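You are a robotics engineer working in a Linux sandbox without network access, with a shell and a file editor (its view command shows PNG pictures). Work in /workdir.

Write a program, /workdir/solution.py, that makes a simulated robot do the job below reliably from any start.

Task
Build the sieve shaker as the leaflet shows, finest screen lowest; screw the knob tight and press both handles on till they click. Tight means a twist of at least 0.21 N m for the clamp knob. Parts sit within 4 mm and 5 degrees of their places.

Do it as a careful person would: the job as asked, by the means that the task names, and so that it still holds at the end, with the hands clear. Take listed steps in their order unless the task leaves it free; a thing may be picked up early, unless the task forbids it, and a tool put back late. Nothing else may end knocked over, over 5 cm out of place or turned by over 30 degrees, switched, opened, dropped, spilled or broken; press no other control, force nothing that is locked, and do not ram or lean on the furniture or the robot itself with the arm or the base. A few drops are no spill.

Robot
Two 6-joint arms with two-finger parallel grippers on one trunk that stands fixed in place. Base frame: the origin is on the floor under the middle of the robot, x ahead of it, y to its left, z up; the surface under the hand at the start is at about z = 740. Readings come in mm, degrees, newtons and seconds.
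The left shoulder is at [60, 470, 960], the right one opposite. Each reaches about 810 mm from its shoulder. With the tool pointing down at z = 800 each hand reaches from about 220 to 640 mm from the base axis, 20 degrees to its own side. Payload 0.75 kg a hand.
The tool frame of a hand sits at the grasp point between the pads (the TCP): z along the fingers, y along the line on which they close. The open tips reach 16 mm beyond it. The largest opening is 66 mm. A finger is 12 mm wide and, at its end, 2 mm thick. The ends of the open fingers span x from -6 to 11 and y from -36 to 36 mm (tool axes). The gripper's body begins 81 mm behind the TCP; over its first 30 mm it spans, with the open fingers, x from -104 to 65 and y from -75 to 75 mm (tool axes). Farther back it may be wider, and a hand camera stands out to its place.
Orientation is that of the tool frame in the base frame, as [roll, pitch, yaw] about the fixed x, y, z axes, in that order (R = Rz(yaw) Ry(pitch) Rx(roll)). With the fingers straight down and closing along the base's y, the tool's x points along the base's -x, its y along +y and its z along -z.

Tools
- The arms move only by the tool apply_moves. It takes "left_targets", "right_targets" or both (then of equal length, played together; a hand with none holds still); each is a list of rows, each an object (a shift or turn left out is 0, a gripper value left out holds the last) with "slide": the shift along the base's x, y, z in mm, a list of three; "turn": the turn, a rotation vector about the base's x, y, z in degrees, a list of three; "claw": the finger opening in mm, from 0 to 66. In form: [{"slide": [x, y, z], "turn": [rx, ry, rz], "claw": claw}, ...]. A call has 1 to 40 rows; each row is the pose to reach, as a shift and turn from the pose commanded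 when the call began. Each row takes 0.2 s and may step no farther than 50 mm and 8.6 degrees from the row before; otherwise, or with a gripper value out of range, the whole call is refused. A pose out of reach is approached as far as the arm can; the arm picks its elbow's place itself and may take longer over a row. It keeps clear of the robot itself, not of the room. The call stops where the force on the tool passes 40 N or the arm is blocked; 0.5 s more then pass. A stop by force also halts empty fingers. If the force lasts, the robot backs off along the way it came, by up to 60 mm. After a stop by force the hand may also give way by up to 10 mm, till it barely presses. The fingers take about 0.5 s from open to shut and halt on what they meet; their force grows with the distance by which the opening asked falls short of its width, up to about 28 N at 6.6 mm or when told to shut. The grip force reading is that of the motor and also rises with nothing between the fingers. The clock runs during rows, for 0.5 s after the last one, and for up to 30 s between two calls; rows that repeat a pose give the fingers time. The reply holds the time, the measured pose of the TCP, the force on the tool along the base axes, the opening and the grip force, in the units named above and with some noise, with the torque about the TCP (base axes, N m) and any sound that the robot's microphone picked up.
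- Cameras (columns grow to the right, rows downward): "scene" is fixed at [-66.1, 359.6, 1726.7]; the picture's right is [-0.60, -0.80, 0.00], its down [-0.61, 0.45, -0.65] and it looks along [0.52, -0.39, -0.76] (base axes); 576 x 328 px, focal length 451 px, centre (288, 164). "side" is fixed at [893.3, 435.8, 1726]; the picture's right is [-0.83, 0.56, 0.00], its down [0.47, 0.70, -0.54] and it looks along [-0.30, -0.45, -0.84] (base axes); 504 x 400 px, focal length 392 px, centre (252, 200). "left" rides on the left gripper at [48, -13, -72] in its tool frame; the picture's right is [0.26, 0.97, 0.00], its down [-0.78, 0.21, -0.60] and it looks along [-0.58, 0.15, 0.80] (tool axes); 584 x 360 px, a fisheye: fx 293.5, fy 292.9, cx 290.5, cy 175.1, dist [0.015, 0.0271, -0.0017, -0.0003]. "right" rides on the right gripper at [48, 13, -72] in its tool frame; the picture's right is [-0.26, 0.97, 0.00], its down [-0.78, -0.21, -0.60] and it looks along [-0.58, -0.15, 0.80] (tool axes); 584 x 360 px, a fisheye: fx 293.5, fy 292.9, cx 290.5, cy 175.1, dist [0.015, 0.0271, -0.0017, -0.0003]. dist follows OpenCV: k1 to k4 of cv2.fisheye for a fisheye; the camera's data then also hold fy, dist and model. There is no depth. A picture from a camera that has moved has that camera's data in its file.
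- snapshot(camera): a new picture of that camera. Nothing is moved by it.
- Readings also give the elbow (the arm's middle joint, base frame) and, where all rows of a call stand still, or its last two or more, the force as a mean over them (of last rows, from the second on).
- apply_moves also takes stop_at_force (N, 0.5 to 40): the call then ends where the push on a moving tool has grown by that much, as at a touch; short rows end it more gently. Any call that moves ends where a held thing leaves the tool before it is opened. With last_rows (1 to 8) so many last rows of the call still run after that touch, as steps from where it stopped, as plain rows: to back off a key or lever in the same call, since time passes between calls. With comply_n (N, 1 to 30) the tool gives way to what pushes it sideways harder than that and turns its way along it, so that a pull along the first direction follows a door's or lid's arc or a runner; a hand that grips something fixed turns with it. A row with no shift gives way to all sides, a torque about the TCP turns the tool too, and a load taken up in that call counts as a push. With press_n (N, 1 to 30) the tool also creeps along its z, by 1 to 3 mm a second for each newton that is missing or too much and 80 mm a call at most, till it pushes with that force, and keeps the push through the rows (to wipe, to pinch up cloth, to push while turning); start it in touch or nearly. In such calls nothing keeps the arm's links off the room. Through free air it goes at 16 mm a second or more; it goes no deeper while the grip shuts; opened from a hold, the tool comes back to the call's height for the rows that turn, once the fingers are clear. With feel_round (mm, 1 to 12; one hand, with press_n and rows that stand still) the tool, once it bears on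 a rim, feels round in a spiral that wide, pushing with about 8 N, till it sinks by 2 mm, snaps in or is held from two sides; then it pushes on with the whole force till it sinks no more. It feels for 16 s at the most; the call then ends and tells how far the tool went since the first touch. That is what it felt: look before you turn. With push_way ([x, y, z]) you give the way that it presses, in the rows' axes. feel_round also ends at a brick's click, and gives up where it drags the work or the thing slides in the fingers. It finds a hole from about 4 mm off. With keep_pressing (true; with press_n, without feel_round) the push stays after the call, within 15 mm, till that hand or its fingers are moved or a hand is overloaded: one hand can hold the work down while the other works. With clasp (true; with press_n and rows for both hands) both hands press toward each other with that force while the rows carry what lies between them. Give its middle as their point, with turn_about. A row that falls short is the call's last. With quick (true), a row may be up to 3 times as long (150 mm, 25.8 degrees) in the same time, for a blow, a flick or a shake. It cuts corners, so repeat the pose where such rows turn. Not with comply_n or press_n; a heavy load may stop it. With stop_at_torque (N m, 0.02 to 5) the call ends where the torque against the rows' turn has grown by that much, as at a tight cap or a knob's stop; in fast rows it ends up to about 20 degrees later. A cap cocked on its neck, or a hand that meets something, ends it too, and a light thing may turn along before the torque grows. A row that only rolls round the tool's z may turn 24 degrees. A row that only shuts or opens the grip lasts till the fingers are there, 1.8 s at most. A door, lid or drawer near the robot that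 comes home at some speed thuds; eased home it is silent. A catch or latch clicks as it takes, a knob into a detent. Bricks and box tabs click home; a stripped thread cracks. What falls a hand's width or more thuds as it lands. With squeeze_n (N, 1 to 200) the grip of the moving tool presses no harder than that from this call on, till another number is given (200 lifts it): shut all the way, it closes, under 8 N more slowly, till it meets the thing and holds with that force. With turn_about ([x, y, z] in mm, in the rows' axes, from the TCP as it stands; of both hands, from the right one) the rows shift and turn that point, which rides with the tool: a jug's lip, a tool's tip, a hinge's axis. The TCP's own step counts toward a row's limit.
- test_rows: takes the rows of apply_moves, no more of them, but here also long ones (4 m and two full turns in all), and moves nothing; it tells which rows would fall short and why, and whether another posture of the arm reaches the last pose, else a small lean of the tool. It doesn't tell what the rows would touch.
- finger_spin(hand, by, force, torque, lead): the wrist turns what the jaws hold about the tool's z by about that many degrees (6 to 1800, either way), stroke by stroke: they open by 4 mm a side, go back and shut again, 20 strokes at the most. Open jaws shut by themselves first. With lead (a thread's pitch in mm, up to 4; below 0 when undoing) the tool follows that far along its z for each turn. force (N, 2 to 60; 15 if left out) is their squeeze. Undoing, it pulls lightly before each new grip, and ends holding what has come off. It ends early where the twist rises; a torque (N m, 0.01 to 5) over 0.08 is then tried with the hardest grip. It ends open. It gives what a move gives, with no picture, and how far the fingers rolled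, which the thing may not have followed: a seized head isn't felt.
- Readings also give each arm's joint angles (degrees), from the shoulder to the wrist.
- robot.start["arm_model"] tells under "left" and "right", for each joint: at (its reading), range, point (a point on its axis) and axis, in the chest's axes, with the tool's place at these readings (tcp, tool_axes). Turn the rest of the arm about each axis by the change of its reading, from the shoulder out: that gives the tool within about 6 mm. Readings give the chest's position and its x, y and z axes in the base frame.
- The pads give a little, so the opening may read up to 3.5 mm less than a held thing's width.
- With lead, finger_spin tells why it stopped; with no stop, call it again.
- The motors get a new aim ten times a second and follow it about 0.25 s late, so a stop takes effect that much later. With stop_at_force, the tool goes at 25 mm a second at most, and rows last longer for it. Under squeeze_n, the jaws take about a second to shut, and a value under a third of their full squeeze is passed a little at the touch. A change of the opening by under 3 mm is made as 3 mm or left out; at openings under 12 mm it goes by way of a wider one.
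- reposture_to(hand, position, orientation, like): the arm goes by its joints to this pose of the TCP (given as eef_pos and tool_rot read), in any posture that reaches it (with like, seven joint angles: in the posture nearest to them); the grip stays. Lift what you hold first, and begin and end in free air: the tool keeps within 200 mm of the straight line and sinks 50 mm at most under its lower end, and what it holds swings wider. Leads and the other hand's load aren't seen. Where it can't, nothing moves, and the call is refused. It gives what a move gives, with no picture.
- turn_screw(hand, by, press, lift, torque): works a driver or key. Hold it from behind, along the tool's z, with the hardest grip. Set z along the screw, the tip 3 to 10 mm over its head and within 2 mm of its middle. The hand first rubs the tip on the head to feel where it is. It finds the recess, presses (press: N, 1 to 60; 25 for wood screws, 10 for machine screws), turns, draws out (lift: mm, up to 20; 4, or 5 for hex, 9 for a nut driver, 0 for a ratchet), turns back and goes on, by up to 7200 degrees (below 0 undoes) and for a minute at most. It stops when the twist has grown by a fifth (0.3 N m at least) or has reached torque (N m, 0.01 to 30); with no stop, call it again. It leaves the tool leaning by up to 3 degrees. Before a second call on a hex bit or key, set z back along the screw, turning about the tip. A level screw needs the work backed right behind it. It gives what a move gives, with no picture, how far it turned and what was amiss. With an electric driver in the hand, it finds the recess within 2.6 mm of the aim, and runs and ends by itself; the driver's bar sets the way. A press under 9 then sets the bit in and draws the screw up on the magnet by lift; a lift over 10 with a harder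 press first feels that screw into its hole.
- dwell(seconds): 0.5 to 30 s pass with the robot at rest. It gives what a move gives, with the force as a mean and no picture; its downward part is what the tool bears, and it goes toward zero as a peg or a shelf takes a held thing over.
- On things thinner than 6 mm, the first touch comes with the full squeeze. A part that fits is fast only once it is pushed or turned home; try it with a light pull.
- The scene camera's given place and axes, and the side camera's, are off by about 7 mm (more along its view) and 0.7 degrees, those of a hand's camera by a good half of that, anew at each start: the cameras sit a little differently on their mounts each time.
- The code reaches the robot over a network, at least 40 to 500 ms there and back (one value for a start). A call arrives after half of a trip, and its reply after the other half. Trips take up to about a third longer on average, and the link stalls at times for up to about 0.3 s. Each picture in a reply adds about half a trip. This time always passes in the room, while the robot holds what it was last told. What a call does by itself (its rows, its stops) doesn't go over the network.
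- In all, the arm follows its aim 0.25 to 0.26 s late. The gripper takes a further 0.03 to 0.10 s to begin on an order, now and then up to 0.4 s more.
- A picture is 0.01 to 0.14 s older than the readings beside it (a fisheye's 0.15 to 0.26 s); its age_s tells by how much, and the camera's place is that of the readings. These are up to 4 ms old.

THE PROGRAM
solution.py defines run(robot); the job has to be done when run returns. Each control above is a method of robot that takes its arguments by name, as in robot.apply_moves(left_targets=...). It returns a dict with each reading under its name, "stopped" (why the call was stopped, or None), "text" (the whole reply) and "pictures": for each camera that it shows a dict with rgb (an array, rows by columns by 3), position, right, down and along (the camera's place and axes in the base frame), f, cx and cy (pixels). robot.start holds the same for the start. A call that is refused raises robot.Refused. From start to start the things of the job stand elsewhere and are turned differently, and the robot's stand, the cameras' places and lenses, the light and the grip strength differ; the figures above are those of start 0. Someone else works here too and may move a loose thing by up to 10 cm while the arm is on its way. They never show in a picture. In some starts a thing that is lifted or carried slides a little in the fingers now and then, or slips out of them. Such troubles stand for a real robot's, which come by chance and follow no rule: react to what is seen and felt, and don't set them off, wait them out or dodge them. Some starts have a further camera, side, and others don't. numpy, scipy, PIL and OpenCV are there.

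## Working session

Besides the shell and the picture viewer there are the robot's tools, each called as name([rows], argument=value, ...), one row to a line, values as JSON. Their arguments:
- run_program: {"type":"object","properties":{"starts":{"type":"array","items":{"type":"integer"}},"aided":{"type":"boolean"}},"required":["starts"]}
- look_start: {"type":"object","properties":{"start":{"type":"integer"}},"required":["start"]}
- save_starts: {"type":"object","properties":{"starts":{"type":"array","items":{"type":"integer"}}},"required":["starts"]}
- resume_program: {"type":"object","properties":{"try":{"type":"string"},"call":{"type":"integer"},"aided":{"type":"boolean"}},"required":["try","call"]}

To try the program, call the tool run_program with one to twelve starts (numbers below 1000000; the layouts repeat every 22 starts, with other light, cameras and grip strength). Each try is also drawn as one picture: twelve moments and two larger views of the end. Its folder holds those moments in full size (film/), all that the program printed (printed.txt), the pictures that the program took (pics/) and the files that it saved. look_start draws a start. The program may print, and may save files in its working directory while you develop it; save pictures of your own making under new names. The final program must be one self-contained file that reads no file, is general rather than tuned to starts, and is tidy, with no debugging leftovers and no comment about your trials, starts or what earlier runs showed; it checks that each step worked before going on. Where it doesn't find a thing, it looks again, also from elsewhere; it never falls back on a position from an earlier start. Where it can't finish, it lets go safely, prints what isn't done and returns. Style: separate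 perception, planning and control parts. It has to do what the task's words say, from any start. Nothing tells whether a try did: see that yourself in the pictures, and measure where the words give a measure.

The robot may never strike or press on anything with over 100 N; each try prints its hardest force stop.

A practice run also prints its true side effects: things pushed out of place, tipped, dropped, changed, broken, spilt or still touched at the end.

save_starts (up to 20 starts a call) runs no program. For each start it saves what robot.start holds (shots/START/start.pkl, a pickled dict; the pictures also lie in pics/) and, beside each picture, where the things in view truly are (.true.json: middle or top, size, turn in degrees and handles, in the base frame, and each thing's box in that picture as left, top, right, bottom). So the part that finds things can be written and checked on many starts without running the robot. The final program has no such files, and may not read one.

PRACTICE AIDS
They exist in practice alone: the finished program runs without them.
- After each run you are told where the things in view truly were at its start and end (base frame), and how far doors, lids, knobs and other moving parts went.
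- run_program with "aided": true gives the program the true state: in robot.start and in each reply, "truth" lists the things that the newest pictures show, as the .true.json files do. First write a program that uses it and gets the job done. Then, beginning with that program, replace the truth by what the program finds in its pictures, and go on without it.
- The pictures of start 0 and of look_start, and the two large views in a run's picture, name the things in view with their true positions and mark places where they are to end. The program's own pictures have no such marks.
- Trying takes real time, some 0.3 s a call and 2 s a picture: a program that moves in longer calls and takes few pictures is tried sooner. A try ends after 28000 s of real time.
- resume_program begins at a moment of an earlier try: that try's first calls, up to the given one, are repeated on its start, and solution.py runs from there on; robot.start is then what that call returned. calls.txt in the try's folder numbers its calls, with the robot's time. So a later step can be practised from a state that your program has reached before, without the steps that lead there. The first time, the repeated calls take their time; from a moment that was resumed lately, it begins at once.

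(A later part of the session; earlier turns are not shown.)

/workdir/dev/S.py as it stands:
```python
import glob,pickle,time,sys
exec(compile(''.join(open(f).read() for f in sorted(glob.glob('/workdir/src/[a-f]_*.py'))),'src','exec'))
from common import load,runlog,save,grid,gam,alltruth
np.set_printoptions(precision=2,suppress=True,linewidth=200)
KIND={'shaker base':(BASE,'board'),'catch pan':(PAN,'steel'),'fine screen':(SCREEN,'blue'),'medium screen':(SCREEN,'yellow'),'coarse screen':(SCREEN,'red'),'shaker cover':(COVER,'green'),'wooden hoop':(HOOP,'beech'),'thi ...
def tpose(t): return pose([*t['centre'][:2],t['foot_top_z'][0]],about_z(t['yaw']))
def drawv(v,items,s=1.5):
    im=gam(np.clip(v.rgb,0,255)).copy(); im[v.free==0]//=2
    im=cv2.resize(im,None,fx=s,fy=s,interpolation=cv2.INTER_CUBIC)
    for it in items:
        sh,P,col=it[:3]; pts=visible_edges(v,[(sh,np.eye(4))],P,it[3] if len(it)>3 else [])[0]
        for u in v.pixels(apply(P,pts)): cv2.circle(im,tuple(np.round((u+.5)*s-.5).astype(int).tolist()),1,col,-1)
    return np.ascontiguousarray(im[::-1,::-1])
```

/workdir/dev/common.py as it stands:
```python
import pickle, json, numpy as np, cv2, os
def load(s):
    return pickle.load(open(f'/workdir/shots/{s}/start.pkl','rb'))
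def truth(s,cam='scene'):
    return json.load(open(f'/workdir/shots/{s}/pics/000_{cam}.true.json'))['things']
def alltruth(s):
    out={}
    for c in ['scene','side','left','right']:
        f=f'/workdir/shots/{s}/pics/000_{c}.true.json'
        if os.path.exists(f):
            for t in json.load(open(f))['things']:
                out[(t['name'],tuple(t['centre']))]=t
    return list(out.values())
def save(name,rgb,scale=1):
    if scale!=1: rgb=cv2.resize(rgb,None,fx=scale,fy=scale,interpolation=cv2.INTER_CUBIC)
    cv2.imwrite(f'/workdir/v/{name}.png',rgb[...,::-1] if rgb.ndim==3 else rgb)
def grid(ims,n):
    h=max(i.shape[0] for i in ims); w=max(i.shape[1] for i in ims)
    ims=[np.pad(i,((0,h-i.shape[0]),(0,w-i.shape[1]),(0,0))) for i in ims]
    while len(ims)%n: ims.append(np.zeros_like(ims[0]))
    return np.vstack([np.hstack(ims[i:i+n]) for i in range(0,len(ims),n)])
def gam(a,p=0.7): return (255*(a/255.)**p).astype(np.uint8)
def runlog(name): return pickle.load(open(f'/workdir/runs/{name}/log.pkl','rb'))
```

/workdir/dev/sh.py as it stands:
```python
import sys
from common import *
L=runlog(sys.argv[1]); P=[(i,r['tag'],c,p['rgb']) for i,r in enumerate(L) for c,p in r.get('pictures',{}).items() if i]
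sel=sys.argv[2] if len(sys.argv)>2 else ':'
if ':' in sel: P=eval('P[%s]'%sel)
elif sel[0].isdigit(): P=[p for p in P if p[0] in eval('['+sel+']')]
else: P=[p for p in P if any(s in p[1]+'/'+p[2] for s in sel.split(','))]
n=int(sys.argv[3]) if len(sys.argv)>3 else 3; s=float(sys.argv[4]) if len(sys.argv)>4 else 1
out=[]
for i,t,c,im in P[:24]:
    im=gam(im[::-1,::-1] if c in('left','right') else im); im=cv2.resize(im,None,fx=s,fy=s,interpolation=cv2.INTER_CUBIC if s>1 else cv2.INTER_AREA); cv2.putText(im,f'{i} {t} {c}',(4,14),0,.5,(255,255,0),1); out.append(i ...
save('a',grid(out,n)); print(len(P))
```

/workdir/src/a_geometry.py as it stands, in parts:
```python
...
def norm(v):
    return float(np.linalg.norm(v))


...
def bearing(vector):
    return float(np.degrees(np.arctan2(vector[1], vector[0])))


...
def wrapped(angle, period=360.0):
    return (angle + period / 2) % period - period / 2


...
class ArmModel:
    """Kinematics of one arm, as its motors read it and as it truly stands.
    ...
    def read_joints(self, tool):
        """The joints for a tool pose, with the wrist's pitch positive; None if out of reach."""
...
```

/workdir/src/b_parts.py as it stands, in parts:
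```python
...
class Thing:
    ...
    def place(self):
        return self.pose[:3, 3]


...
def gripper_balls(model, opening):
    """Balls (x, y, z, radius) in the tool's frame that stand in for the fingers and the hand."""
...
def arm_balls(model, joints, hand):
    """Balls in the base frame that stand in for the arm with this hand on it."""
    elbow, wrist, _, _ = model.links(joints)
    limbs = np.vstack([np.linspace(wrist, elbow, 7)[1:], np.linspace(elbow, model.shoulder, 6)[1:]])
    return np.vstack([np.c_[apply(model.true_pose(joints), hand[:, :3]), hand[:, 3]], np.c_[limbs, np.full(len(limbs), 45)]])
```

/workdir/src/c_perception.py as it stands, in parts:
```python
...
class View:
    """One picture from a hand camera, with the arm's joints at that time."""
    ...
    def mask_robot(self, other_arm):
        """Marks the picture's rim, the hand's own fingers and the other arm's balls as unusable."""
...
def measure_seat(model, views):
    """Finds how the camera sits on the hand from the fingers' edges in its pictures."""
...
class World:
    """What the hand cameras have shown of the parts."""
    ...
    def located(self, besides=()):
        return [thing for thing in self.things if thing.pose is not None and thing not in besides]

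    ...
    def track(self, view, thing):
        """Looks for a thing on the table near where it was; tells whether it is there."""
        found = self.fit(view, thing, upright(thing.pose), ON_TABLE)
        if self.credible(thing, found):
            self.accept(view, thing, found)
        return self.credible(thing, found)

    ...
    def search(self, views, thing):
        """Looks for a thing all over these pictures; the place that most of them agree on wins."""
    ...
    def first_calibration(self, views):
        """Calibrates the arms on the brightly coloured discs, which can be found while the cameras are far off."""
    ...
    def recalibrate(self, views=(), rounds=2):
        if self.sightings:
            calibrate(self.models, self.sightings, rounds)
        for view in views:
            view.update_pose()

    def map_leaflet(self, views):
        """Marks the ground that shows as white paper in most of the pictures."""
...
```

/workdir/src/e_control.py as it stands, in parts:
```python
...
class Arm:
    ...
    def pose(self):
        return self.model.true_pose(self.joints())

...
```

run_program(starts=[0,1,2,3,4,5,6,7,8,9,10], aided=true)

```text
start 0: the program ran to its end; ended at 37 s after 27 calls; force stops 0; side effects: none; picture: runs/014_start0/film.png
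truly, at the start (base frame, mm): shaker base middle [570.0, -106.0, 837.0], turned -95.0 degrees; catch pan middle [485.0, 127.0, 755.0], turned -57.0 degrees; fine screen middle [716.0, -507.0, 755.0], turned -94.0 degrees; wooden hoop middle [736.0, 308.0, 755.0], turned -90.0 degrees; medium screen middle [530.0, 342.0, 755.0], turned -95.0 degrees; wooden hoop middle [412.0, -500.0, 755.0], turned -95.0 degrees; coarse screen middle [357.0, -231.0, 755.0], turned -98.0 degrees; wooden hoop middle [643.0, 171.0, 755.0], turned -102.0 degrees; shaker cover middle [631.0, -335.0, 754.0], turned -93.0 degrees; thick washer middle [427.0, -44.0, 745.0], turned -98.0 degrees; clamp knob middle [429.0, -125.0, 754.0], turned -78.0 degrees; wooden handle middle [405.0, 17.0, 776.0], turned -69.0 degrees; wooden handle middle [486.0, -274.0, 776.0], turned -79.0 degrees
truly, at the end (base frame, mm): shaker base middle [570.0, -106.0, 837.0], turned -95.0 degrees; catch pan middle [485.0, 127.0, 755.0], turned -57.0 degrees; fine screen middle [716.0, -507.0, 755.0], turned -94.0 degrees; wooden hoop middle [736.0, 308.0, 755.0], turned -90.0 degrees; medium screen middle [530.0, 342.0, 755.0], turned -95.0 degrees; wooden hoop middle [412.0, -500.0, 755.0], turned -95.0 degrees; coarse screen middle [357.0, -231.0, 755.0], turned -98.0 degrees; wooden hoop middle [643.0, 171.0, 755.0], turned -102.0 degrees; shaker cover middle [631.0, -335.0, 754.0], turned -93.0 degrees; thick washer middle [427.0, -44.0, 745.0], turned -98.0 degrees; clamp knob middle [429.0, -125.0, 754.0], turned -78.0 degrees; wooden handle middle [405.0, 17.0, 776.0], turned -69.0 degrees; wooden handle middle [486.0, -274.0, 776.0], turned -79.0 degrees

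start 1: the program ran to its end; ended at 46 s after 27 calls; force stops 0; side effects: none; picture: runs/014_start1/film.png
truly, at the start (base frame, mm): shaker base middle [594.0, -84.0, 837.0], turned -76.0 degrees; catch pan middle [408.0, 140.0, 755.0], turned -107.0 degrees; fine screen middle [600.0, -494.0, 755.0], turned -83.0 degrees; wooden hoop middle [727.0, 319.0, 755.0], turned -99.0 degrees; medium screen middle [539.0, 329.0, 755.0], turned -92.0 degrees; wooden hoop middle [400.0, -503.0, 755.0], turned -108.0 degrees; coarse screen middle [414.0, -326.0, 755.0], turned -86.0 degrees; wooden hoop middle [602.0, 137.0, 755.0], turned -105.0 degrees; shaker cover middle [643.0, -345.0, 754.0], turned -91.0 degrees; thick washer middle [415.0, -71.0, 745.0], turned -119.0 degrees; clamp knob middle [415.0, -138.0, 754.0], turned -91.0 degrees; wooden handle middle [418.0, -11.0, 776.0], turned -126.0 degrees; wooden handle middle [460.0, -222.0, 776.0], turned -99.0 degrees
truly, at the end (base frame, mm): shaker base middle [594.0, -84.0, 837.0], turned -76.0 degrees; catch pan middle [408.0, 140.0, 755.0], turned -107.0 degrees; fine screen middle [600.0, -494.0, 755.0], turned -83.0 degrees; wooden hoop middle [727.0, 319.0, 755.0], turned -99.0 degrees; medium screen middle [539.0, 329.0, 755.0], turned -92.0 degrees; wooden hoop middle [400.0, -503.0, 755.0], turned -108.0 degrees; coarse screen middle [414.0, -326.0, 755.0], turned -86.0 degrees; wooden hoop middle [602.0, 137.0, 755.0], turned -105.0 degrees; shaker cover middle [643.0, -345.0, 754.0], turned -91.0 degrees; thick washer middle [415.0, -71.0, 745.0], turned -119.0 degrees; clamp knob middle [415.0, -138.0, 754.0], turned -91.0 degrees; wooden handle middle [418.0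, -11.0, 776.0], turned -126.0 degrees; wooden handle middle [460.0, -222.0, 776.0], turned -99.0 degrees

start 2: the program ran to its end; ended at 44 s after 27 calls; force stops 0; side effects: none; picture: runs/014_start2/film.png
truly, at the start (base frame, mm): shaker base middle [589.0, -117.0, 837.0], turned -81.0 degrees; catch pan middle [440.0, 96.0, 755.0], turned -89.0 degrees; fine screen middle [618.0, -517.0, 755.0], turned -95.0 degrees; wooden hoop middle [650.0, 304.0, 755.0], turned -121.0 degrees; medium screen middle [414.0, 263.0, 755.0], turned -93.0 degrees; wooden hoop middle [445.0, -472.0, 755.0], turned -87.0 degrees; coarse screen middle [468.0, -332.0, 755.0], turned -86.0 degrees; wooden hoop middle [590.0, 116.0, 755.0], turned -87.0 degrees; shaker cover middle [648.0, -343.0, 754.0], turned -85.0 degrees; thick washer middle [469.0, -28.0, 745.0], turned -114.0 degrees; clamp knob middle [457.0, -139.0, 754.0], turned -98.0 degrees; wooden handle middle [393.0, -110.0, 776.0], turned -110.0 degrees; wooden handle middle [403.0, -191.0, 776.0], turned -109.0 degrees
truly, at the end (base frame, mm): shaker base middle [589.0, -117.0, 837.0], turned -81.0 degrees; catch pan middle [440.0, 96.0, 755.0], turned -89.0 degrees; fine screen middle [618.0, -517.0, 755.0], turned -95.0 degrees; wooden hoop middle [650.0, 304.0, 755.0], turned -121.0 degrees; medium screen middle [414.0, 263.0, 755.0], turned -93.0 degrees; wooden hoop middle [445.0, -472.0, 755.0], turned -87.0 degrees; coarse screen middle [468.0, -332.0, 755.0], turned -86.0 degrees; wooden hoop middle [590.0, 116.0, 755.0], turned -87.0 degrees; shaker cover middle [648.0, -343.0, 754.0], turned -85.0 degrees; thick washer middle [469.0, -28.0, 745.0], turned -114.0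 degrees; clamp knob middle [457.0, -139.0, 754.0], turned -98.0 degrees; wooden handle middle [393.0, -110.0, 776.0], turned -110.0 degrees; wooden handle middle [403.0, -191.0, 776.0], turned -109.0 degrees

start 3: the program ran to its end; ended at 40 s after 27 calls; force stops 0; side effects: none; picture: runs/014_start3/film.png
truly, at the start (base frame, mm): shaker base middle [566.0, -122.0, 837.0], turned -89.0 degrees; catch pan middle [365.0, 88.0, 755.0], turned -102.0 degrees; fine screen middle [629.0, -540.0, 755.0], turned -109.0 degrees; wooden hoop middle [726.0, 278.0, 755.0], turned -97.0 degrees; medium screen middle [362.0, 252.0, 755.0], turned -97.0 degrees; wooden hoop middle [454.0, -507.0, 755.0], turned -96.0 degrees; coarse screen middle [427.0, -354.0, 755.0], turned -86.0 degrees; wooden hoop middle [635.0, 103.0, 755.0], turned -116.0 degrees; shaker cover middle [639.0, -343.0, 754.0], turned -87.0 degrees; thick washer middle [469.0, -105.0, 745.0], turned -89.0 degrees; clamp knob middle [455.0, -159.0, 754.0], turned -69.0 degrees; wooden handle middle [490.0, 87.0, 776.0], turned -65.0 degrees; wooden handle middle [531.0, -295.0, 776.0], turned -105.0 degrees
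truly, at the end (base frame, mm): shaker base middle [566.0, -122.0, 837.0], turned -89.0 degrees; catch pan middle [365.0, 88.0, 755.0], turned -102.0 degrees; fine screen middle [629.0, -540.0, 755.0], turned -109.0 degrees; wooden hoop middle [726.0, 278.0, 755.0], turned -97.0 degrees; medium screen middle [362.0, 252.0, 755.0], turned -97.0 degrees; wooden hoop middle [454.0, -507.0, 755.0], turned -96.0 degrees; coarse screen middle [427.0, -354.0, 755.0], turned -86.0 degrees; wooden hoop middle [635.0, 103.0, 755.0], turned -116.0 degrees; shaker cover middle [639.0, -343.0, 754.0], turned -87.0 degrees; thick washer middle [469.0, -105.0, 745.0], turned -89.0 degrees; clamp knob middle [455.0, -159.0, 754.0], turned -69.0 degrees; wooden handle middle [490.0, 87.0, 776.0], turned -65.0 degrees; wooden handle middle [531.0, -295.0, 776.0], turned -105.0 degrees

start 4: the program ran to its end; ended at 47 s after 27 calls; force stops 0; side effects: none; picture: runs/014_start4/film.png
truly, at the start (base frame, mm): shaker base middle [580.0, -77.0, 837.0], turned -81.0 degrees; catch pan middle [498.0, 136.0, 755.0], turned -98.0 degrees; fine screen middle [744.0, -512.0, 755.0], turned -96.0 degrees; wooden hoop middle [636.0, 297.0, 755.0], turned -90.0 degrees; medium screen middle [424.0, 310.0, 755.0], turned -60.0 degrees; wooden hoop middle [431.0, -490.0, 755.0], turned -101.0 degrees; coarse screen middle [406.0, -324.0, 755.0], turned -87.0 degrees; wooden hoop middle [646.0, 161.0, 755.0], turned -98.0 degrees; shaker cover middle [638.0, -312.0, 754.0], turned -87.0 degrees; thick washer middle [458.0, -85.0, 745.0], turned -79.0 degrees; clamp knob middle [463.0, -147.0, 754.0], turned -93.0 degrees; wooden handle middle [457.0,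 -14.0, 776.0], turned -56.0 degrees; wooden handle middle [539.0, -296.0, 776.0], turned -56.0 degrees
truly, at the end (base frame, mm): shaker base middle [580.0, -77.0, 837.0], turned -81.0 degrees; catch pan middle [498.0, 136.0, 755.0], turned -98.0 degrees; fine screen middle [744.0, -512.0, 755.0], turned -96.0 degrees; wooden hoop middle [636.0, 297.0, 755.0], turned -90.0 degrees; medium screen middle [424.0, 310.0, 755.0], turned -60.0 degrees; wooden hoop middle [431.0, -490.0, 755.0], turned -101.0 degrees; coarse screen middle [406.0, -324.0, 755.0], turned -87.0 degrees; wooden hoop middle [646.0, 161.0, 755.0], turned -98.0 degrees; shaker cover middle [638.0, -312.0, 754.0], turned -87.0 degrees; thick washer middle [458.0, -85.0, 745.0], turned -79.0 degrees; clamp knob middle [463.0, -147.0, 754.0], turned -93.0 degrees; wooden handle middle [457.0, -14.0, 776.0], turned -56.0 degrees; wooden handle middle [539.0, -296.0, 776.0], turned -56.0 degrees

start 5: the program ran to its end; ended at 41 s after 27 calls; force stops 0; side effects: none; picture: runs/014_start5/film.png
truly, at the start (base frame, mm): shaker base middle [585.0, -114.0, 837.0], turned -92.0 degrees; catch pan middle [400.0, 141.0, 755.0], turned -67.0 degrees; fine screen middle [605.0, -514.0, 755.0], turned -117.0 degrees; wooden hoop middle [643.0, 271.0, 755.0], turned -98.0 degrees; medium screen middle [493.0, 332.0, 755.0], turned -92.0 degrees; wooden hoop middle [377.0, -486.0, 755.0], turned -100.0 degrees; coarse screen middle [448.0, -328.0, 755.0], turned -79.0 degrees; wooden hoop middle [633.0, 101.0, 755.0], turned -107.0 degrees; shaker cover middle [635.0, -341.0, 754.0], turned -95.0 degrees; thick washer middle [414.0, -104.0, 745.0], turned -57.0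 degrees; clamp knob middle [474.0, -164.0, 754.0], turned -59.0 degrees; wooden handle middle [435.0, -18.0, 776.0], turned -92.0 degrees; wooden handle middle [393.0, -165.0, 776.0], turned -108.0 degrees
truly, at the end (base frame, mm): shaker base middle [585.0, -114.0, 837.0], turned -92.0 degrees; catch pan middle [400.0, 141.0, 755.0], turned -67.0 degrees; fine screen middle [605.0, -514.0, 755.0], turned -117.0 degrees; wooden hoop middle [643.0, 271.0, 755.0], turned -98.0 degrees; medium screen middle [493.0, 332.0, 755.0], turned -92.0 degrees; wooden hoop middle [377.0, -486.0, 755.0], turned -100.0 degrees; coarse screen middle [448.0, -328.0, 755.0], turned -79.0 degrees; wooden hoop middle [633.0, 101.0, 755.0], turned -107.0 degrees; shaker cover middle [635.0, -341.0, 754.0], turned -95.0 degrees; thick washer middle [414.0, -104.0, 745.0], turned -57.0 degrees; clamp knob middle [474.0, -164.0, 754.0], turned -59.0 degrees; wooden handle middle [435.0, -18.0, 776.0], turned -92.0 degrees; wooden handle middle [393.0, -165.0, 776.0], turned -108.0 degrees

start 6: the program ran to its end; ended at 51 s after 27 calls; force stops 0; side effects: none; picture: runs/014_start6/film.png
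truly, at the start (base frame, mm): shaker base middle [579.0, -96.0, 837.0], turned -86.0 degrees; catch pan middle [389.0, 128.0, 755.0], turned -85.0 degrees; fine screen middle [636.0, -478.0, 755.0], turned -88.0 degrees; wooden hoop middle [684.0, 315.0, 755.0], turned -79.0 degrees; medium screen middle [477.0, 308.0, 755.0], turned -81.0 degrees; wooden hoop middle [426.0, -487.0, 755.0], turned -121.0 degrees; coarse screen middle [470.0, -320.0, 755.0], turned -72.0 degrees; wooden hoop middle [639.0, 139.0, 755.0], turned -105.0 degrees; shaker cover middle [647.0, -321.0, 754.0], turned -84.0 degrees; thick washer middle [445.0, -70.0, 745.0], turned -57.0 degrees; clamp knob middle [461.0, -167.0, 754.0], turned -86.0 degrees; wooden handle middle [521.0, 102.0, 776.0], turned -97.0 degrees; wooden handle middle [388.0, -103.0, 776.0], turned -104.0 degrees
truly, at the end (base frame, mm): shaker base middle [579.0, -96.0, 837.0], turned -86.0 degrees; catch pan middle [389.0, 128.0, 755.0], turned -85.0 degrees; fine screen middle [636.0, -478.0, 755.0], turned -88.0 degrees; wooden hoop middle [684.0, 315.0, 755.0], turned -79.0 degrees; medium screen middle [477.0, 308.0, 755.0], turned -81.0 degrees; wooden hoop middle [426.0, -487.0, 755.0], turned -121.0 degrees; coarse screen middle [470.0, -320.0, 755.0], turned -72.0 degrees; wooden hoop middle [639.0, 139.0, 755.0], turned -105.0 degrees; shaker cover middle [647.0, -321.0, 754.0], turned -84.0 degrees; thick washer middle [445.0, -70.0, 745.0], turned -57.0 degrees; clamp knob middle [461.0, -167.0, 754.0], turned -86.0 degrees; wooden handle middle [521.0, 102.0, 776.0], turned -97.0 degrees; wooden handle middle [388.0, -103.0, 776.0], turned -104.0 degrees

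start 7: the program ran to its end; ended at 46 s after 27 calls; force stops 0; side effects: none; picture: runs/014_start7/film.png
truly, at the start (base frame, mm): shaker base middle [615.0, -94.0, 837.0], turned -80.0 degrees; catch pan middle [408.0, 106.0, 755.0], turned -98.0 degrees; fine screen middle [656.0, -516.0, 755.0], turned -87.0 degrees; wooden hoop middle [666.0, 288.0, 755.0], turned -88.0 degrees; medium screen middle [454.0, 320.0, 755.0], turned -124.0 degrees; wooden hoop middle [418.0, -503.0, 755.0], turned -79.0 degrees; coarse screen middle [411.0, -348.0, 755.0], turned -79.0 degrees; wooden hoop middle [634.0, 128.0, 755.0], turned -71.0 degrees; shaker cover middle [636.0, -325.0, 754.0], turned -99.0 degrees; thick washer middle [452.0, -85.0, 745.0], turned -122.0 degrees; clamp knob middle [485.0, -188.0, 754.0], turned -104.0 degrees; wooden handle middle [397.0, -28.0, 776.0], turned -74.0 degrees; wooden handle middle [382.0, -159.0, 776.0], turned -74.0 degrees
truly, at the end (base frame, mm): shaker base middle [615.0, -94.0, 837.0], turned -80.0 degrees; catch pan middle [408.0, 106.0, 755.0], turned -98.0 degrees; fine screen middle [656.0, -516.0, 755.0], turned -87.0 degrees; wooden hoop middle [666.0, 288.0, 755.0], turned -88.0 degrees; medium screen middle [454.0, 320.0, 755.0], turned -124.0 degrees; wooden hoop middle [418.0, -503.0, 755.0], turned -79.0 degrees; coarse screen middle [411.0, -348.0, 755.0], turned -79.0 degrees; wooden hoop middle [634.0, 128.0, 755.0], turned -71.0 degrees; shaker cover middle [636.0, -325.0, 754.0], turned -99.0 degrees; thick washer middle [452.0, -85.0, 745.0], turned -122.0 degrees; clamp knob middle [485.0, -188.0, 754.0], turned -104.0 degrees; wooden handle middle [397.0,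 -28.0, 776.0], turned -74.0 degrees; wooden handle middle [382.0, -159.0, 776.0], turned -74.0 degrees

start 8: the program ran to its end; ended at 40 s after 27 calls; force stops 0; side effects: none; picture: runs/014_start8/film.png
truly, at the start (base frame, mm): shaker base middle [607.0, -112.0, 837.0], turned -86.0 degrees; catch pan middle [412.0, 136.0, 755.0], turned -63.0 degrees; fine screen middle [669.0, -512.0, 755.0], turned -78.0 degrees; wooden hoop middle [709.0, 283.0, 755.0], turned -118.0 degrees; medium screen middle [437.0, 312.0, 755.0], turned -95.0 degrees; wooden hoop middle [487.0, -500.0, 755.0], turned -84.0 degrees; coarse screen middle [385.0, -322.0, 755.0], turned -112.0 degrees; wooden hoop middle [609.0, 115.0, 755.0], turned -57.0 degrees; shaker cover middle [641.0, -333.0, 754.0], turned -100.0 degrees; thick washer middle [494.0, -178.0, 745.0], turned -73.0 degrees; clamp knob middle [412.0, -131.0, 754.0], turned -63.0 degrees; wooden handle middle [418.0, 30.0, 776.0], turned -89.0 degrees; wooden handle middle [390.0, -190.0, 776.0], turned -119.0 degrees
truly, at the end (base frame, mm): shaker base middle [607.0, -112.0, 837.0], turned -86.0 degrees; catch pan middle [412.0, 136.0, 755.0], turned -63.0 degrees; fine screen middle [669.0, -512.0, 755.0], turned -78.0 degrees; wooden hoop middle [709.0, 283.0, 755.0], turned -118.0 degrees; medium screen middle [437.0, 312.0, 755.0], turned -95.0 degrees; wooden hoop middle [487.0, -500.0, 755.0], turned -84.0 degrees; coarse screen middle [385.0, -322.0, 755.0], turned -112.0 degrees; wooden hoop middle [609.0, 115.0, 755.0], turned -57.0 degrees; shaker cover middle [641.0, -333.0, 754.0], turned -100.0 degrees; thick washer middle [494.0, -178.0, 745.0], turned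 -73.0 degrees; clamp knob middle [412.0, -131.0, 754.0], turned -63.0 degrees; wooden handle middle [418.0, 30.0, 776.0], turned -89.0 degrees; wooden handle middle [390.0, -190.0, 776.0], turned -119.0 degrees

start 9: the program ran to its end; ended at 48 s after 27 calls; force stops 0; side effects: none; picture: runs/014_start9/film.png
truly, at the start (base frame, mm): shaker base middle [567.0, -94.0, 837.0], turned -86.0 degrees; catch pan middle [407.0, 110.0, 755.0], turned -104.0 degrees; fine screen middle [583.0, -515.0, 755.0], turned -98.0 degrees; wooden hoop middle [663.0, 335.0, 755.0], turned -116.0 degrees; medium screen middle [422.0, 274.0, 755.0], turned -114.0 degrees; wooden hoop middle [422.0, -506.0, 755.0], turned -117.0 degrees; coarse screen middle [439.0, -309.0, 755.0], turned -97.0 degrees; wooden hoop middle [636.0, 114.0, 755.0], turned -88.0 degrees; shaker cover middle [721.0, -332.0, 754.0], turned -76.0 degrees; thick washer middle [429.0, -72.0, 745.0], turned -88.0 degrees; clamp knob middle [426.0, -129.0, 754.0], turned -96.0 degrees; wooden handle middle [424.0, -11.0, 776.0], turned -84.0 degrees; wooden handle middle [425.0, -190.0, 776.0], turned -117.0 degrees
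truly, at the end (base frame, mm): shaker base middle [567.0, -94.0, 837.0], turned -86.0 degrees; catch pan middle [407.0, 110.0, 755.0], turned -104.0 degrees; fine screen middle [583.0, -515.0, 755.0], turned -98.0 degrees; wooden hoop middle [663.0, 335.0, 755.0], turned -116.0 degrees; medium screen middle [422.0, 274.0, 755.0], turned -114.0 degrees; wooden hoop middle [422.0, -506.0, 755.0], turned -117.0 degrees; coarse screen middle [439.0, -309.0, 755.0], turned -97.0 degrees; wooden hoop middle [636.0, 114.0, 755.0], turned -88.0 degrees; shaker cover middle [721.0, -332.0, 754.0], turned -76.0 degrees; thick washer middle [429.0, -72.0, 745.0], turned -88.0 degrees; clamp knob middle [426.0, -129.0, 754.0], turned -96.0 degrees; wooden handle middle [424.0, -11.0, 776.0], turned -84.0 degrees; wooden handle middle [425.0, -190.0, 776.0], turned -117.0 degrees

start 10: the program ran to its end; ended at 47 s after 27 calls; force stops 0; side effects: none; picture: runs/014_start10/film.png
truly, at the start (base frame, mm): shaker base middle [582.0, -106.0, 837.0], turned -84.0 degrees; catch pan middle [460.0, 109.0, 755.0], turned -99.0 degrees; fine screen middle [603.0, -529.0, 755.0], turned -93.0 degrees; wooden hoop middle [682.0, 317.0, 755.0], turned -75.0 degrees; medium screen middle [435.0, 279.0, 755.0], turned -119.0 degrees; wooden hoop middle [450.0, -511.0, 755.0], turned -108.0 degrees; coarse screen middle [467.0, -336.0, 755.0], turned -113.0 degrees; wooden hoop middle [616.0, 122.0, 755.0], turned -79.0 degrees; shaker cover middle [650.0, -345.0, 754.0], turned -97.0 degrees; thick washer middle [409.0, -118.0, 745.0], turned -70.0 degrees; clamp knob middle [467.0, -113.0, 754.0], turned -87.0 degrees; wooden handle middle [410.0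, -50.0, 776.0], turned -102.0 degrees; wooden handle middle [404.0, -200.0, 776.0], turned -107.0 degrees
truly, at the end (base frame, mm): shaker base middle [582.0, -106.0, 837.0], turned -84.0 degrees; catch pan middle [460.0, 109.0, 755.0], turned -99.0 degrees; fine screen middle [603.0, -529.0, 755.0], turned -93.0 degrees; wooden hoop middle [682.0, 317.0, 755.0], turned -75.0 degrees; medium screen middle [435.0, 279.0, 755.0], turned -119.0 degrees; wooden hoop middle [450.0, -511.0, 755.0], turned -108.0 degrees; coarse screen middle [467.0, -336.0, 755.0], turned -113.0 degrees; wooden hoop middle [616.0, 122.0, 755.0], turned -79.0 degrees; shaker cover middle [650.0, -345.0, 754.0], turned -97.0 degrees; thick washer middle [409.0, -118.0, 745.0], turned -70.0 degrees; clamp knob middle [467.0, -113.0, 754.0], turned -87.0 degrees; wooden handle middle [410.0, -50.0, 776.0], turned -102.0 degrees; wooden handle middle [404.0, -200.0, 776.0], turned -107.0 degrees
```

View /workdir/start0/pics/000_scene.png

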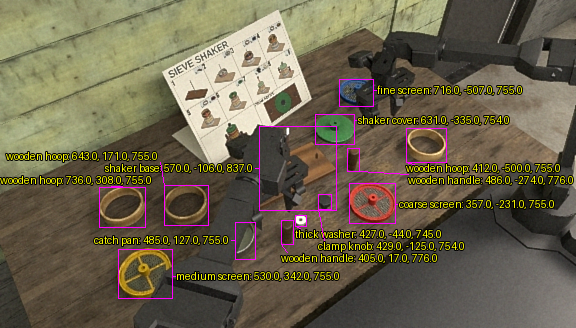

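```bash
cd /workdir/dev; cat > t3.py <<'EOF'
from S import *
def views_of(run):
    L=runlog(run); M={h:ArmModel(h) for h in('left','right')}; V=[]
    def J(r,h): return M[h].read_joints(pose(r[h+'_eef_pos'],Rotation.from_euler('xyz',r[h+'_tool_rot'],degrees=True).as_matrix()))
    last=L[0]
    for r in L[1:]:
        if r['call']!='snapshot': last=r; continue
        (c,p),=r['pictures'].items(); o='left' if c=='right' else 'right'
        v=View(p,M[c],J(last,c),last[c+'_width']); v.other=(M[o],J(last,o),last[o+'_width']); V.append(v)
    return M,V
def mask(v):
    m,q,w=v.other; v.mask_robot(arm_balls(m,q,gripper_balls(m,w)))
def pipeline(s,verbose=True):
    t0=time.time(); M,V=views_of(f'014_start{s}')
    for m in M.values(): measure_seat(m,[v for v in V if v.model is m])
    for v in V: mask(v)
    t1=time.time(); W=World(list(M.values())); W.first_calibration(V); n0=len(W.sightings); t2=time.time()
    W.map_leaflet(V)
    for th in W.things:
        ok=W.search(V,th)
        if th.shape.radius>40: W.recalibrate(V)
    t3=time.time()
    for th in W.located():
        for v in sorted(V,key=lambda v:-norm(v.eye-th.place))[-4:]: W.track(v,th)
    T=alltruth(s); out=[]
    for th in W.things:
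        if th.pose is None: out.append(f'{th.name} MISSING'); continue
        c=[t for t in T if KIND[t['name']]==(th.shape,th.colour)]; t=min(c,key=lambda t:norm(np.array(t['centre'][:2])-th.place[:2]))
        e=th.place[:2]-t['centre'][:2]; out.append('%s %.1f %.1f'%(th.name[:4],*e)+(' y%.1f'%wrapped(bearing(th.pose[:,0])-t['yaw'],th.shape.period) if th.shape.period else ''))
    print(s,'t %.1f %.1f %.1f'%(t1-t0,t2-t1,t3-t2),'n',n0,len(W.sightings),' | '.join(out))
    return M,V,W
if __name__=='__main__':
    for s in eval(sys.argv[1]):
        M,V,W=pipeline(s)
        for h in M: print('   ',h,M[h].error)
EOF
python t3.py '[0,1,2]'; python -c "
import pickle,numpy as np; np.set_printoptions(precision=2,suppress=True,linewidth=200)
for k,v in pickle.load(open('cal.pkl','rb')).items(): print(k,v)"
```

```text
0 t 2.9 12.7 19.6 n 14 65 fine -8.1 -1.8 | medi -5.2 -0.8 | coar -5.9 -1.9 | cove -7.1 -1.2 | base -6.1 -1.5 y-0.2 | hoop -4.9 -1.3 | hoop -6.1 -1.4 | hoop -7.5 -0.4 | pan -5.5 -1.2 | wash -6.7 -0.8 | knob -7.2 -1.2 y-0.1 | hand -5.7 -0.8 | hand -6.6 -1.3
    left [ 0.37 -0.    0.02 -1.27  1.32 -1.78  0.13  0.41 -0.99 -0.16  0.04  0.    0.02 -0.12  0.01 -2.23  1.98 -2.05 -0.13  0.11 -0.09]
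    right [-0.03 -0.03 -0.37 -0.16  2.48  1.15 -0.13 -0.41 -1.96  0.02  0.4  -0.04 -0.01  0.12  0.09 -2.95  4.69  5.02 -0.07  0.19 -0.12]
1 t 2.9 13.3 19.7 n 18 73 fine -2.5 1.1 | medi -2.2 1.1 | coar -2.3 1.0 | cove -2.5 1.2 | base -2.1 0.9 y0.0 | hoop -2.4 1.5 | hoop -1.1 1.2 | hoop -2.8 0.8 | pan -1.7 1.7 | wash -2.3 1.1 | knob -1.9 1.5 y-0.4 | hand -2.3 0.5 | hand -2.3 0.6
    left [-0.81  0.21 -0.1   2.48  0.18  1.19 -0.43 -0.18 -1.06  0.16 -0.22  0.02 -0.01 -0.12 -0.07 -3.33 -0.29 -0.07 -0.13  0.08  0.02]
    right [-0.31 -0.01  0.17  1.06  0.57 -0.13  0.43  0.18 -0.32  0.11  0.13  0.01 -0.05 -0.09 -0.12 -3.22  0.92 -2.04 -0.15 -0.04 -0.01]
2 t 2.7 13.7 21.4 n 18 78 fine -3.5 -0.8 | medi -2.8 -1.0 | coar -1.9 -1.1 | cove -2.6 -0.8 | base -2.3 -0.5 y0.2 | hoop -2.3 -0.6 | hoop -2.6 -0.7 | hoop -2.1 -1.1 | pan -3.1 0.3 | wash -2.9 -0.8 | knob -2.5 -0.9 y-0.0 | hand -3.1 -1.3 | hand -3.5 -1.0
    left [ 0.4  -0.43  0.14 -1.63  0.26 -1.37  0.28  0.95 -2.11 -0.25  0.23  0.02 -0.01 -0.25 -0.08  1.61  3.08  0.33  0.04  0.03 -0.02]
    right [ 0.33  0.1  -0.12 -0.7   0.88  1.36 -0.28 -0.95 -1.18  0.05  0.12 -0.01 -0.05 -0.33 -0.09  3.96  0.91 -6.29  0.07 -0.12 -0.19]
(0, 'right') [ 0.02 -0.52 -0.07 -0.32  2.39  1.04  7.02  0.88 -1.2   0.    0.57  0.   -0.04 -0.15 -0.01 -3.14  4.68  5.73 -0.13  0.19 -0.08]
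(0, 'left') [ 0.47  0.02  0.19 -1.32  1.11 -1.69  5.49  0.23 -0.01 -0.24 -0.1  -0.01  0.1   0.02 -0.02 -2.46  2.   -1.14 -0.08  0.12 -0.13]
(1, 'right') [-0.33 -0.5   0.4   1.1   0.56 -0.26  3.48 -0.99 -1.09  0.07  0.14  0.02 -0.03 -0.37 -0.11 -3.4   0.94 -1.33 -0.14 -0.03  0.02]
(1, 'left') [-0.75  0.2   0.3   2.44  0.03  1.26  0.47 -2.47 -1.18  0.23 -0.39  0.01 -0.06 -0.25 -0.04 -3.41 -0.3   0.44 -0.14  0.1  -0.02]
(2, 'right') [ 0.11 -0.38  0.2  -0.66  0.8   1.12  1.79  0.99 -1.22  0.01  0.14  0.02 -0.07 -0.38 -0.21  3.79  0.95 -5.48  0.07 -0.13 -0.11]
(2, 'left') [ 0.51 -0.78  0.37 -1.67  0.39 -1.11  2.65  1.11 -2.31 -0.31  0.36  0.02 -0.03 -0.16 -0.04  1.46  3.02  0.78  0.04  0.1  -0.09]
```

```bash
cd /workdir/dev; export OMP_NUM_THREADS=1; (python t3.py '[3,4,5,6]' | grep -v '^   ' > /tmp/a.txt &  python t3.py '[7,8,9,10]' | grep -v '^   ' > /tmp/b.txt; wait); cat /tmp/a.txt /tmp/b.txt; python sh.py 014_start4 : 3 0.8
```

```text
3 t 3.0 13.2 20.9 n 12 63 fine -2.0 2.3 | medi -1.4 2.8 | coar -0.4 1.9 | cove -1.3 2.1 | base -0.7 2.3 y0.2 | hoop -0.5 2.5 | hoop -1.4 3.1 | hoop -0.9 1.8 | pan -0.8 3.2 | wash -1.8 1.5 | knob -1.6 2.0 y-1.0 | hand -0.9 2.9 | hand -1.7 1.7
4 t 2.9 13.4 21.0 n 16 67 fine 0.3 6.0 | medi -4.9 4.1 | coar 0.0 3.4 | cove 0.0 5.3 | base -0.6 4.4 y0.5 | hoop -4.8 5.3 | hoop -2.9 4.2 | hoop 1.6 3.5 | pan -3.5 3.0 | wash -1.6 3.9 | knob -1.6 4.3 y0.7 | hand -0.6 4.5 | hand -2.4 3.5
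5 t 2.7 13.3 20.6 n 19 74 fine 5.6 2.5 | medi 2.5 2.4 | coar 4.6 1.0 | cove 4.7 2.5 | base 4.3 1.3 y0.2 | hoop 3.4 3.3 | hoop 3.7 1.5 | hoop 4.9 1.3 | pan 3.8 2.5 | wash 3.8 1.7 | knob 4.5 1.9 y0.6 | hand 3.6 1.1 | hand 4.3 1.9
6 t 2.7 13.1 20.2 n 18 77 fine 9.0 9.6 | medi -6.4 7.9 | coar 6.6 6.7 | cove 6.6 10.2 | base 2.2 8.7 y0.7 | hoop -6.3 11.3 | hoop -2.0 10.2 | hoop 10.1 5.8 | pan -1.9 6.1 | wash 1.5 6.2 | knob 3.0 6.7 y1.1 | hand -2.2 8.3 | hand 2.2 5.5
7 t 3.0 13.4 20.1 n 14 71 fine -0.7 -0.5 | medi 1.3 -0.6 | coar 0.7 -0.4 | cove 0.5 0.0 | base 1.8 -0.6 y-0.3 | hoop 2.3 0.4 | hoop 2.1 -0.7 | hoop 0.5 0.3 | pan 1.7 -0.0 | wash 1.1 0.3 | knob 0.6 0.3 y-1.2 | hand 0.9 0.2 | hand 1.1 0.9
8 t 3.0 13.3 20.8 n 13 68 fine 3.4 1.4 | medi 1.5 0.7 | coar 3.8 -0.1 | cove 3.2 1.9 | base 2.8 1.2 y0.4 | hoop 2.4 1.3 | hoop 4.2 0.7 | hoop 3.1 1.7 | pan 2.3 1.4 | wash 2.6 1.3 | knob 2.7 1.8 y-1.3 | hand 2.7 1.5 | hand 2.4 1.4
9 t 2.8 13.7 21.1 n 15 64 fine 3.6 -0.7 | medi 2.6 -1.5 | coar 4.0 -1.4 | cove 2.8 0.0 | base 4.9 -1.2 y-0.5 | hoop 2.5 -0.9 | hoop 4.8 -1.0 | hoop 3.2 -1.4 | pan 3.3 -0.9 | wash 3.7 -1.4 | knob 4.1 -1.1 y0.2 | hand 3.7 -2.3 | hand 3.1 -1.0
10 t 2.7 13.0 20.1 n 17 74 fine -3.6 1.7 | medi -6.0 1.9 | coar -4.0 0.5 | cove -4.4 1.8 | base -4.3 2.0 y-0.3 | hoop -7.4 3.4 | hoop -6.1 2.1 | hoop -3.0 1.0 | pan -5.6 1.2 | wash -5.3 1.5 | knob -4.5 1.4 y0.2 | hand -5.3 1.5 | hand -5.5 1.0
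12
```

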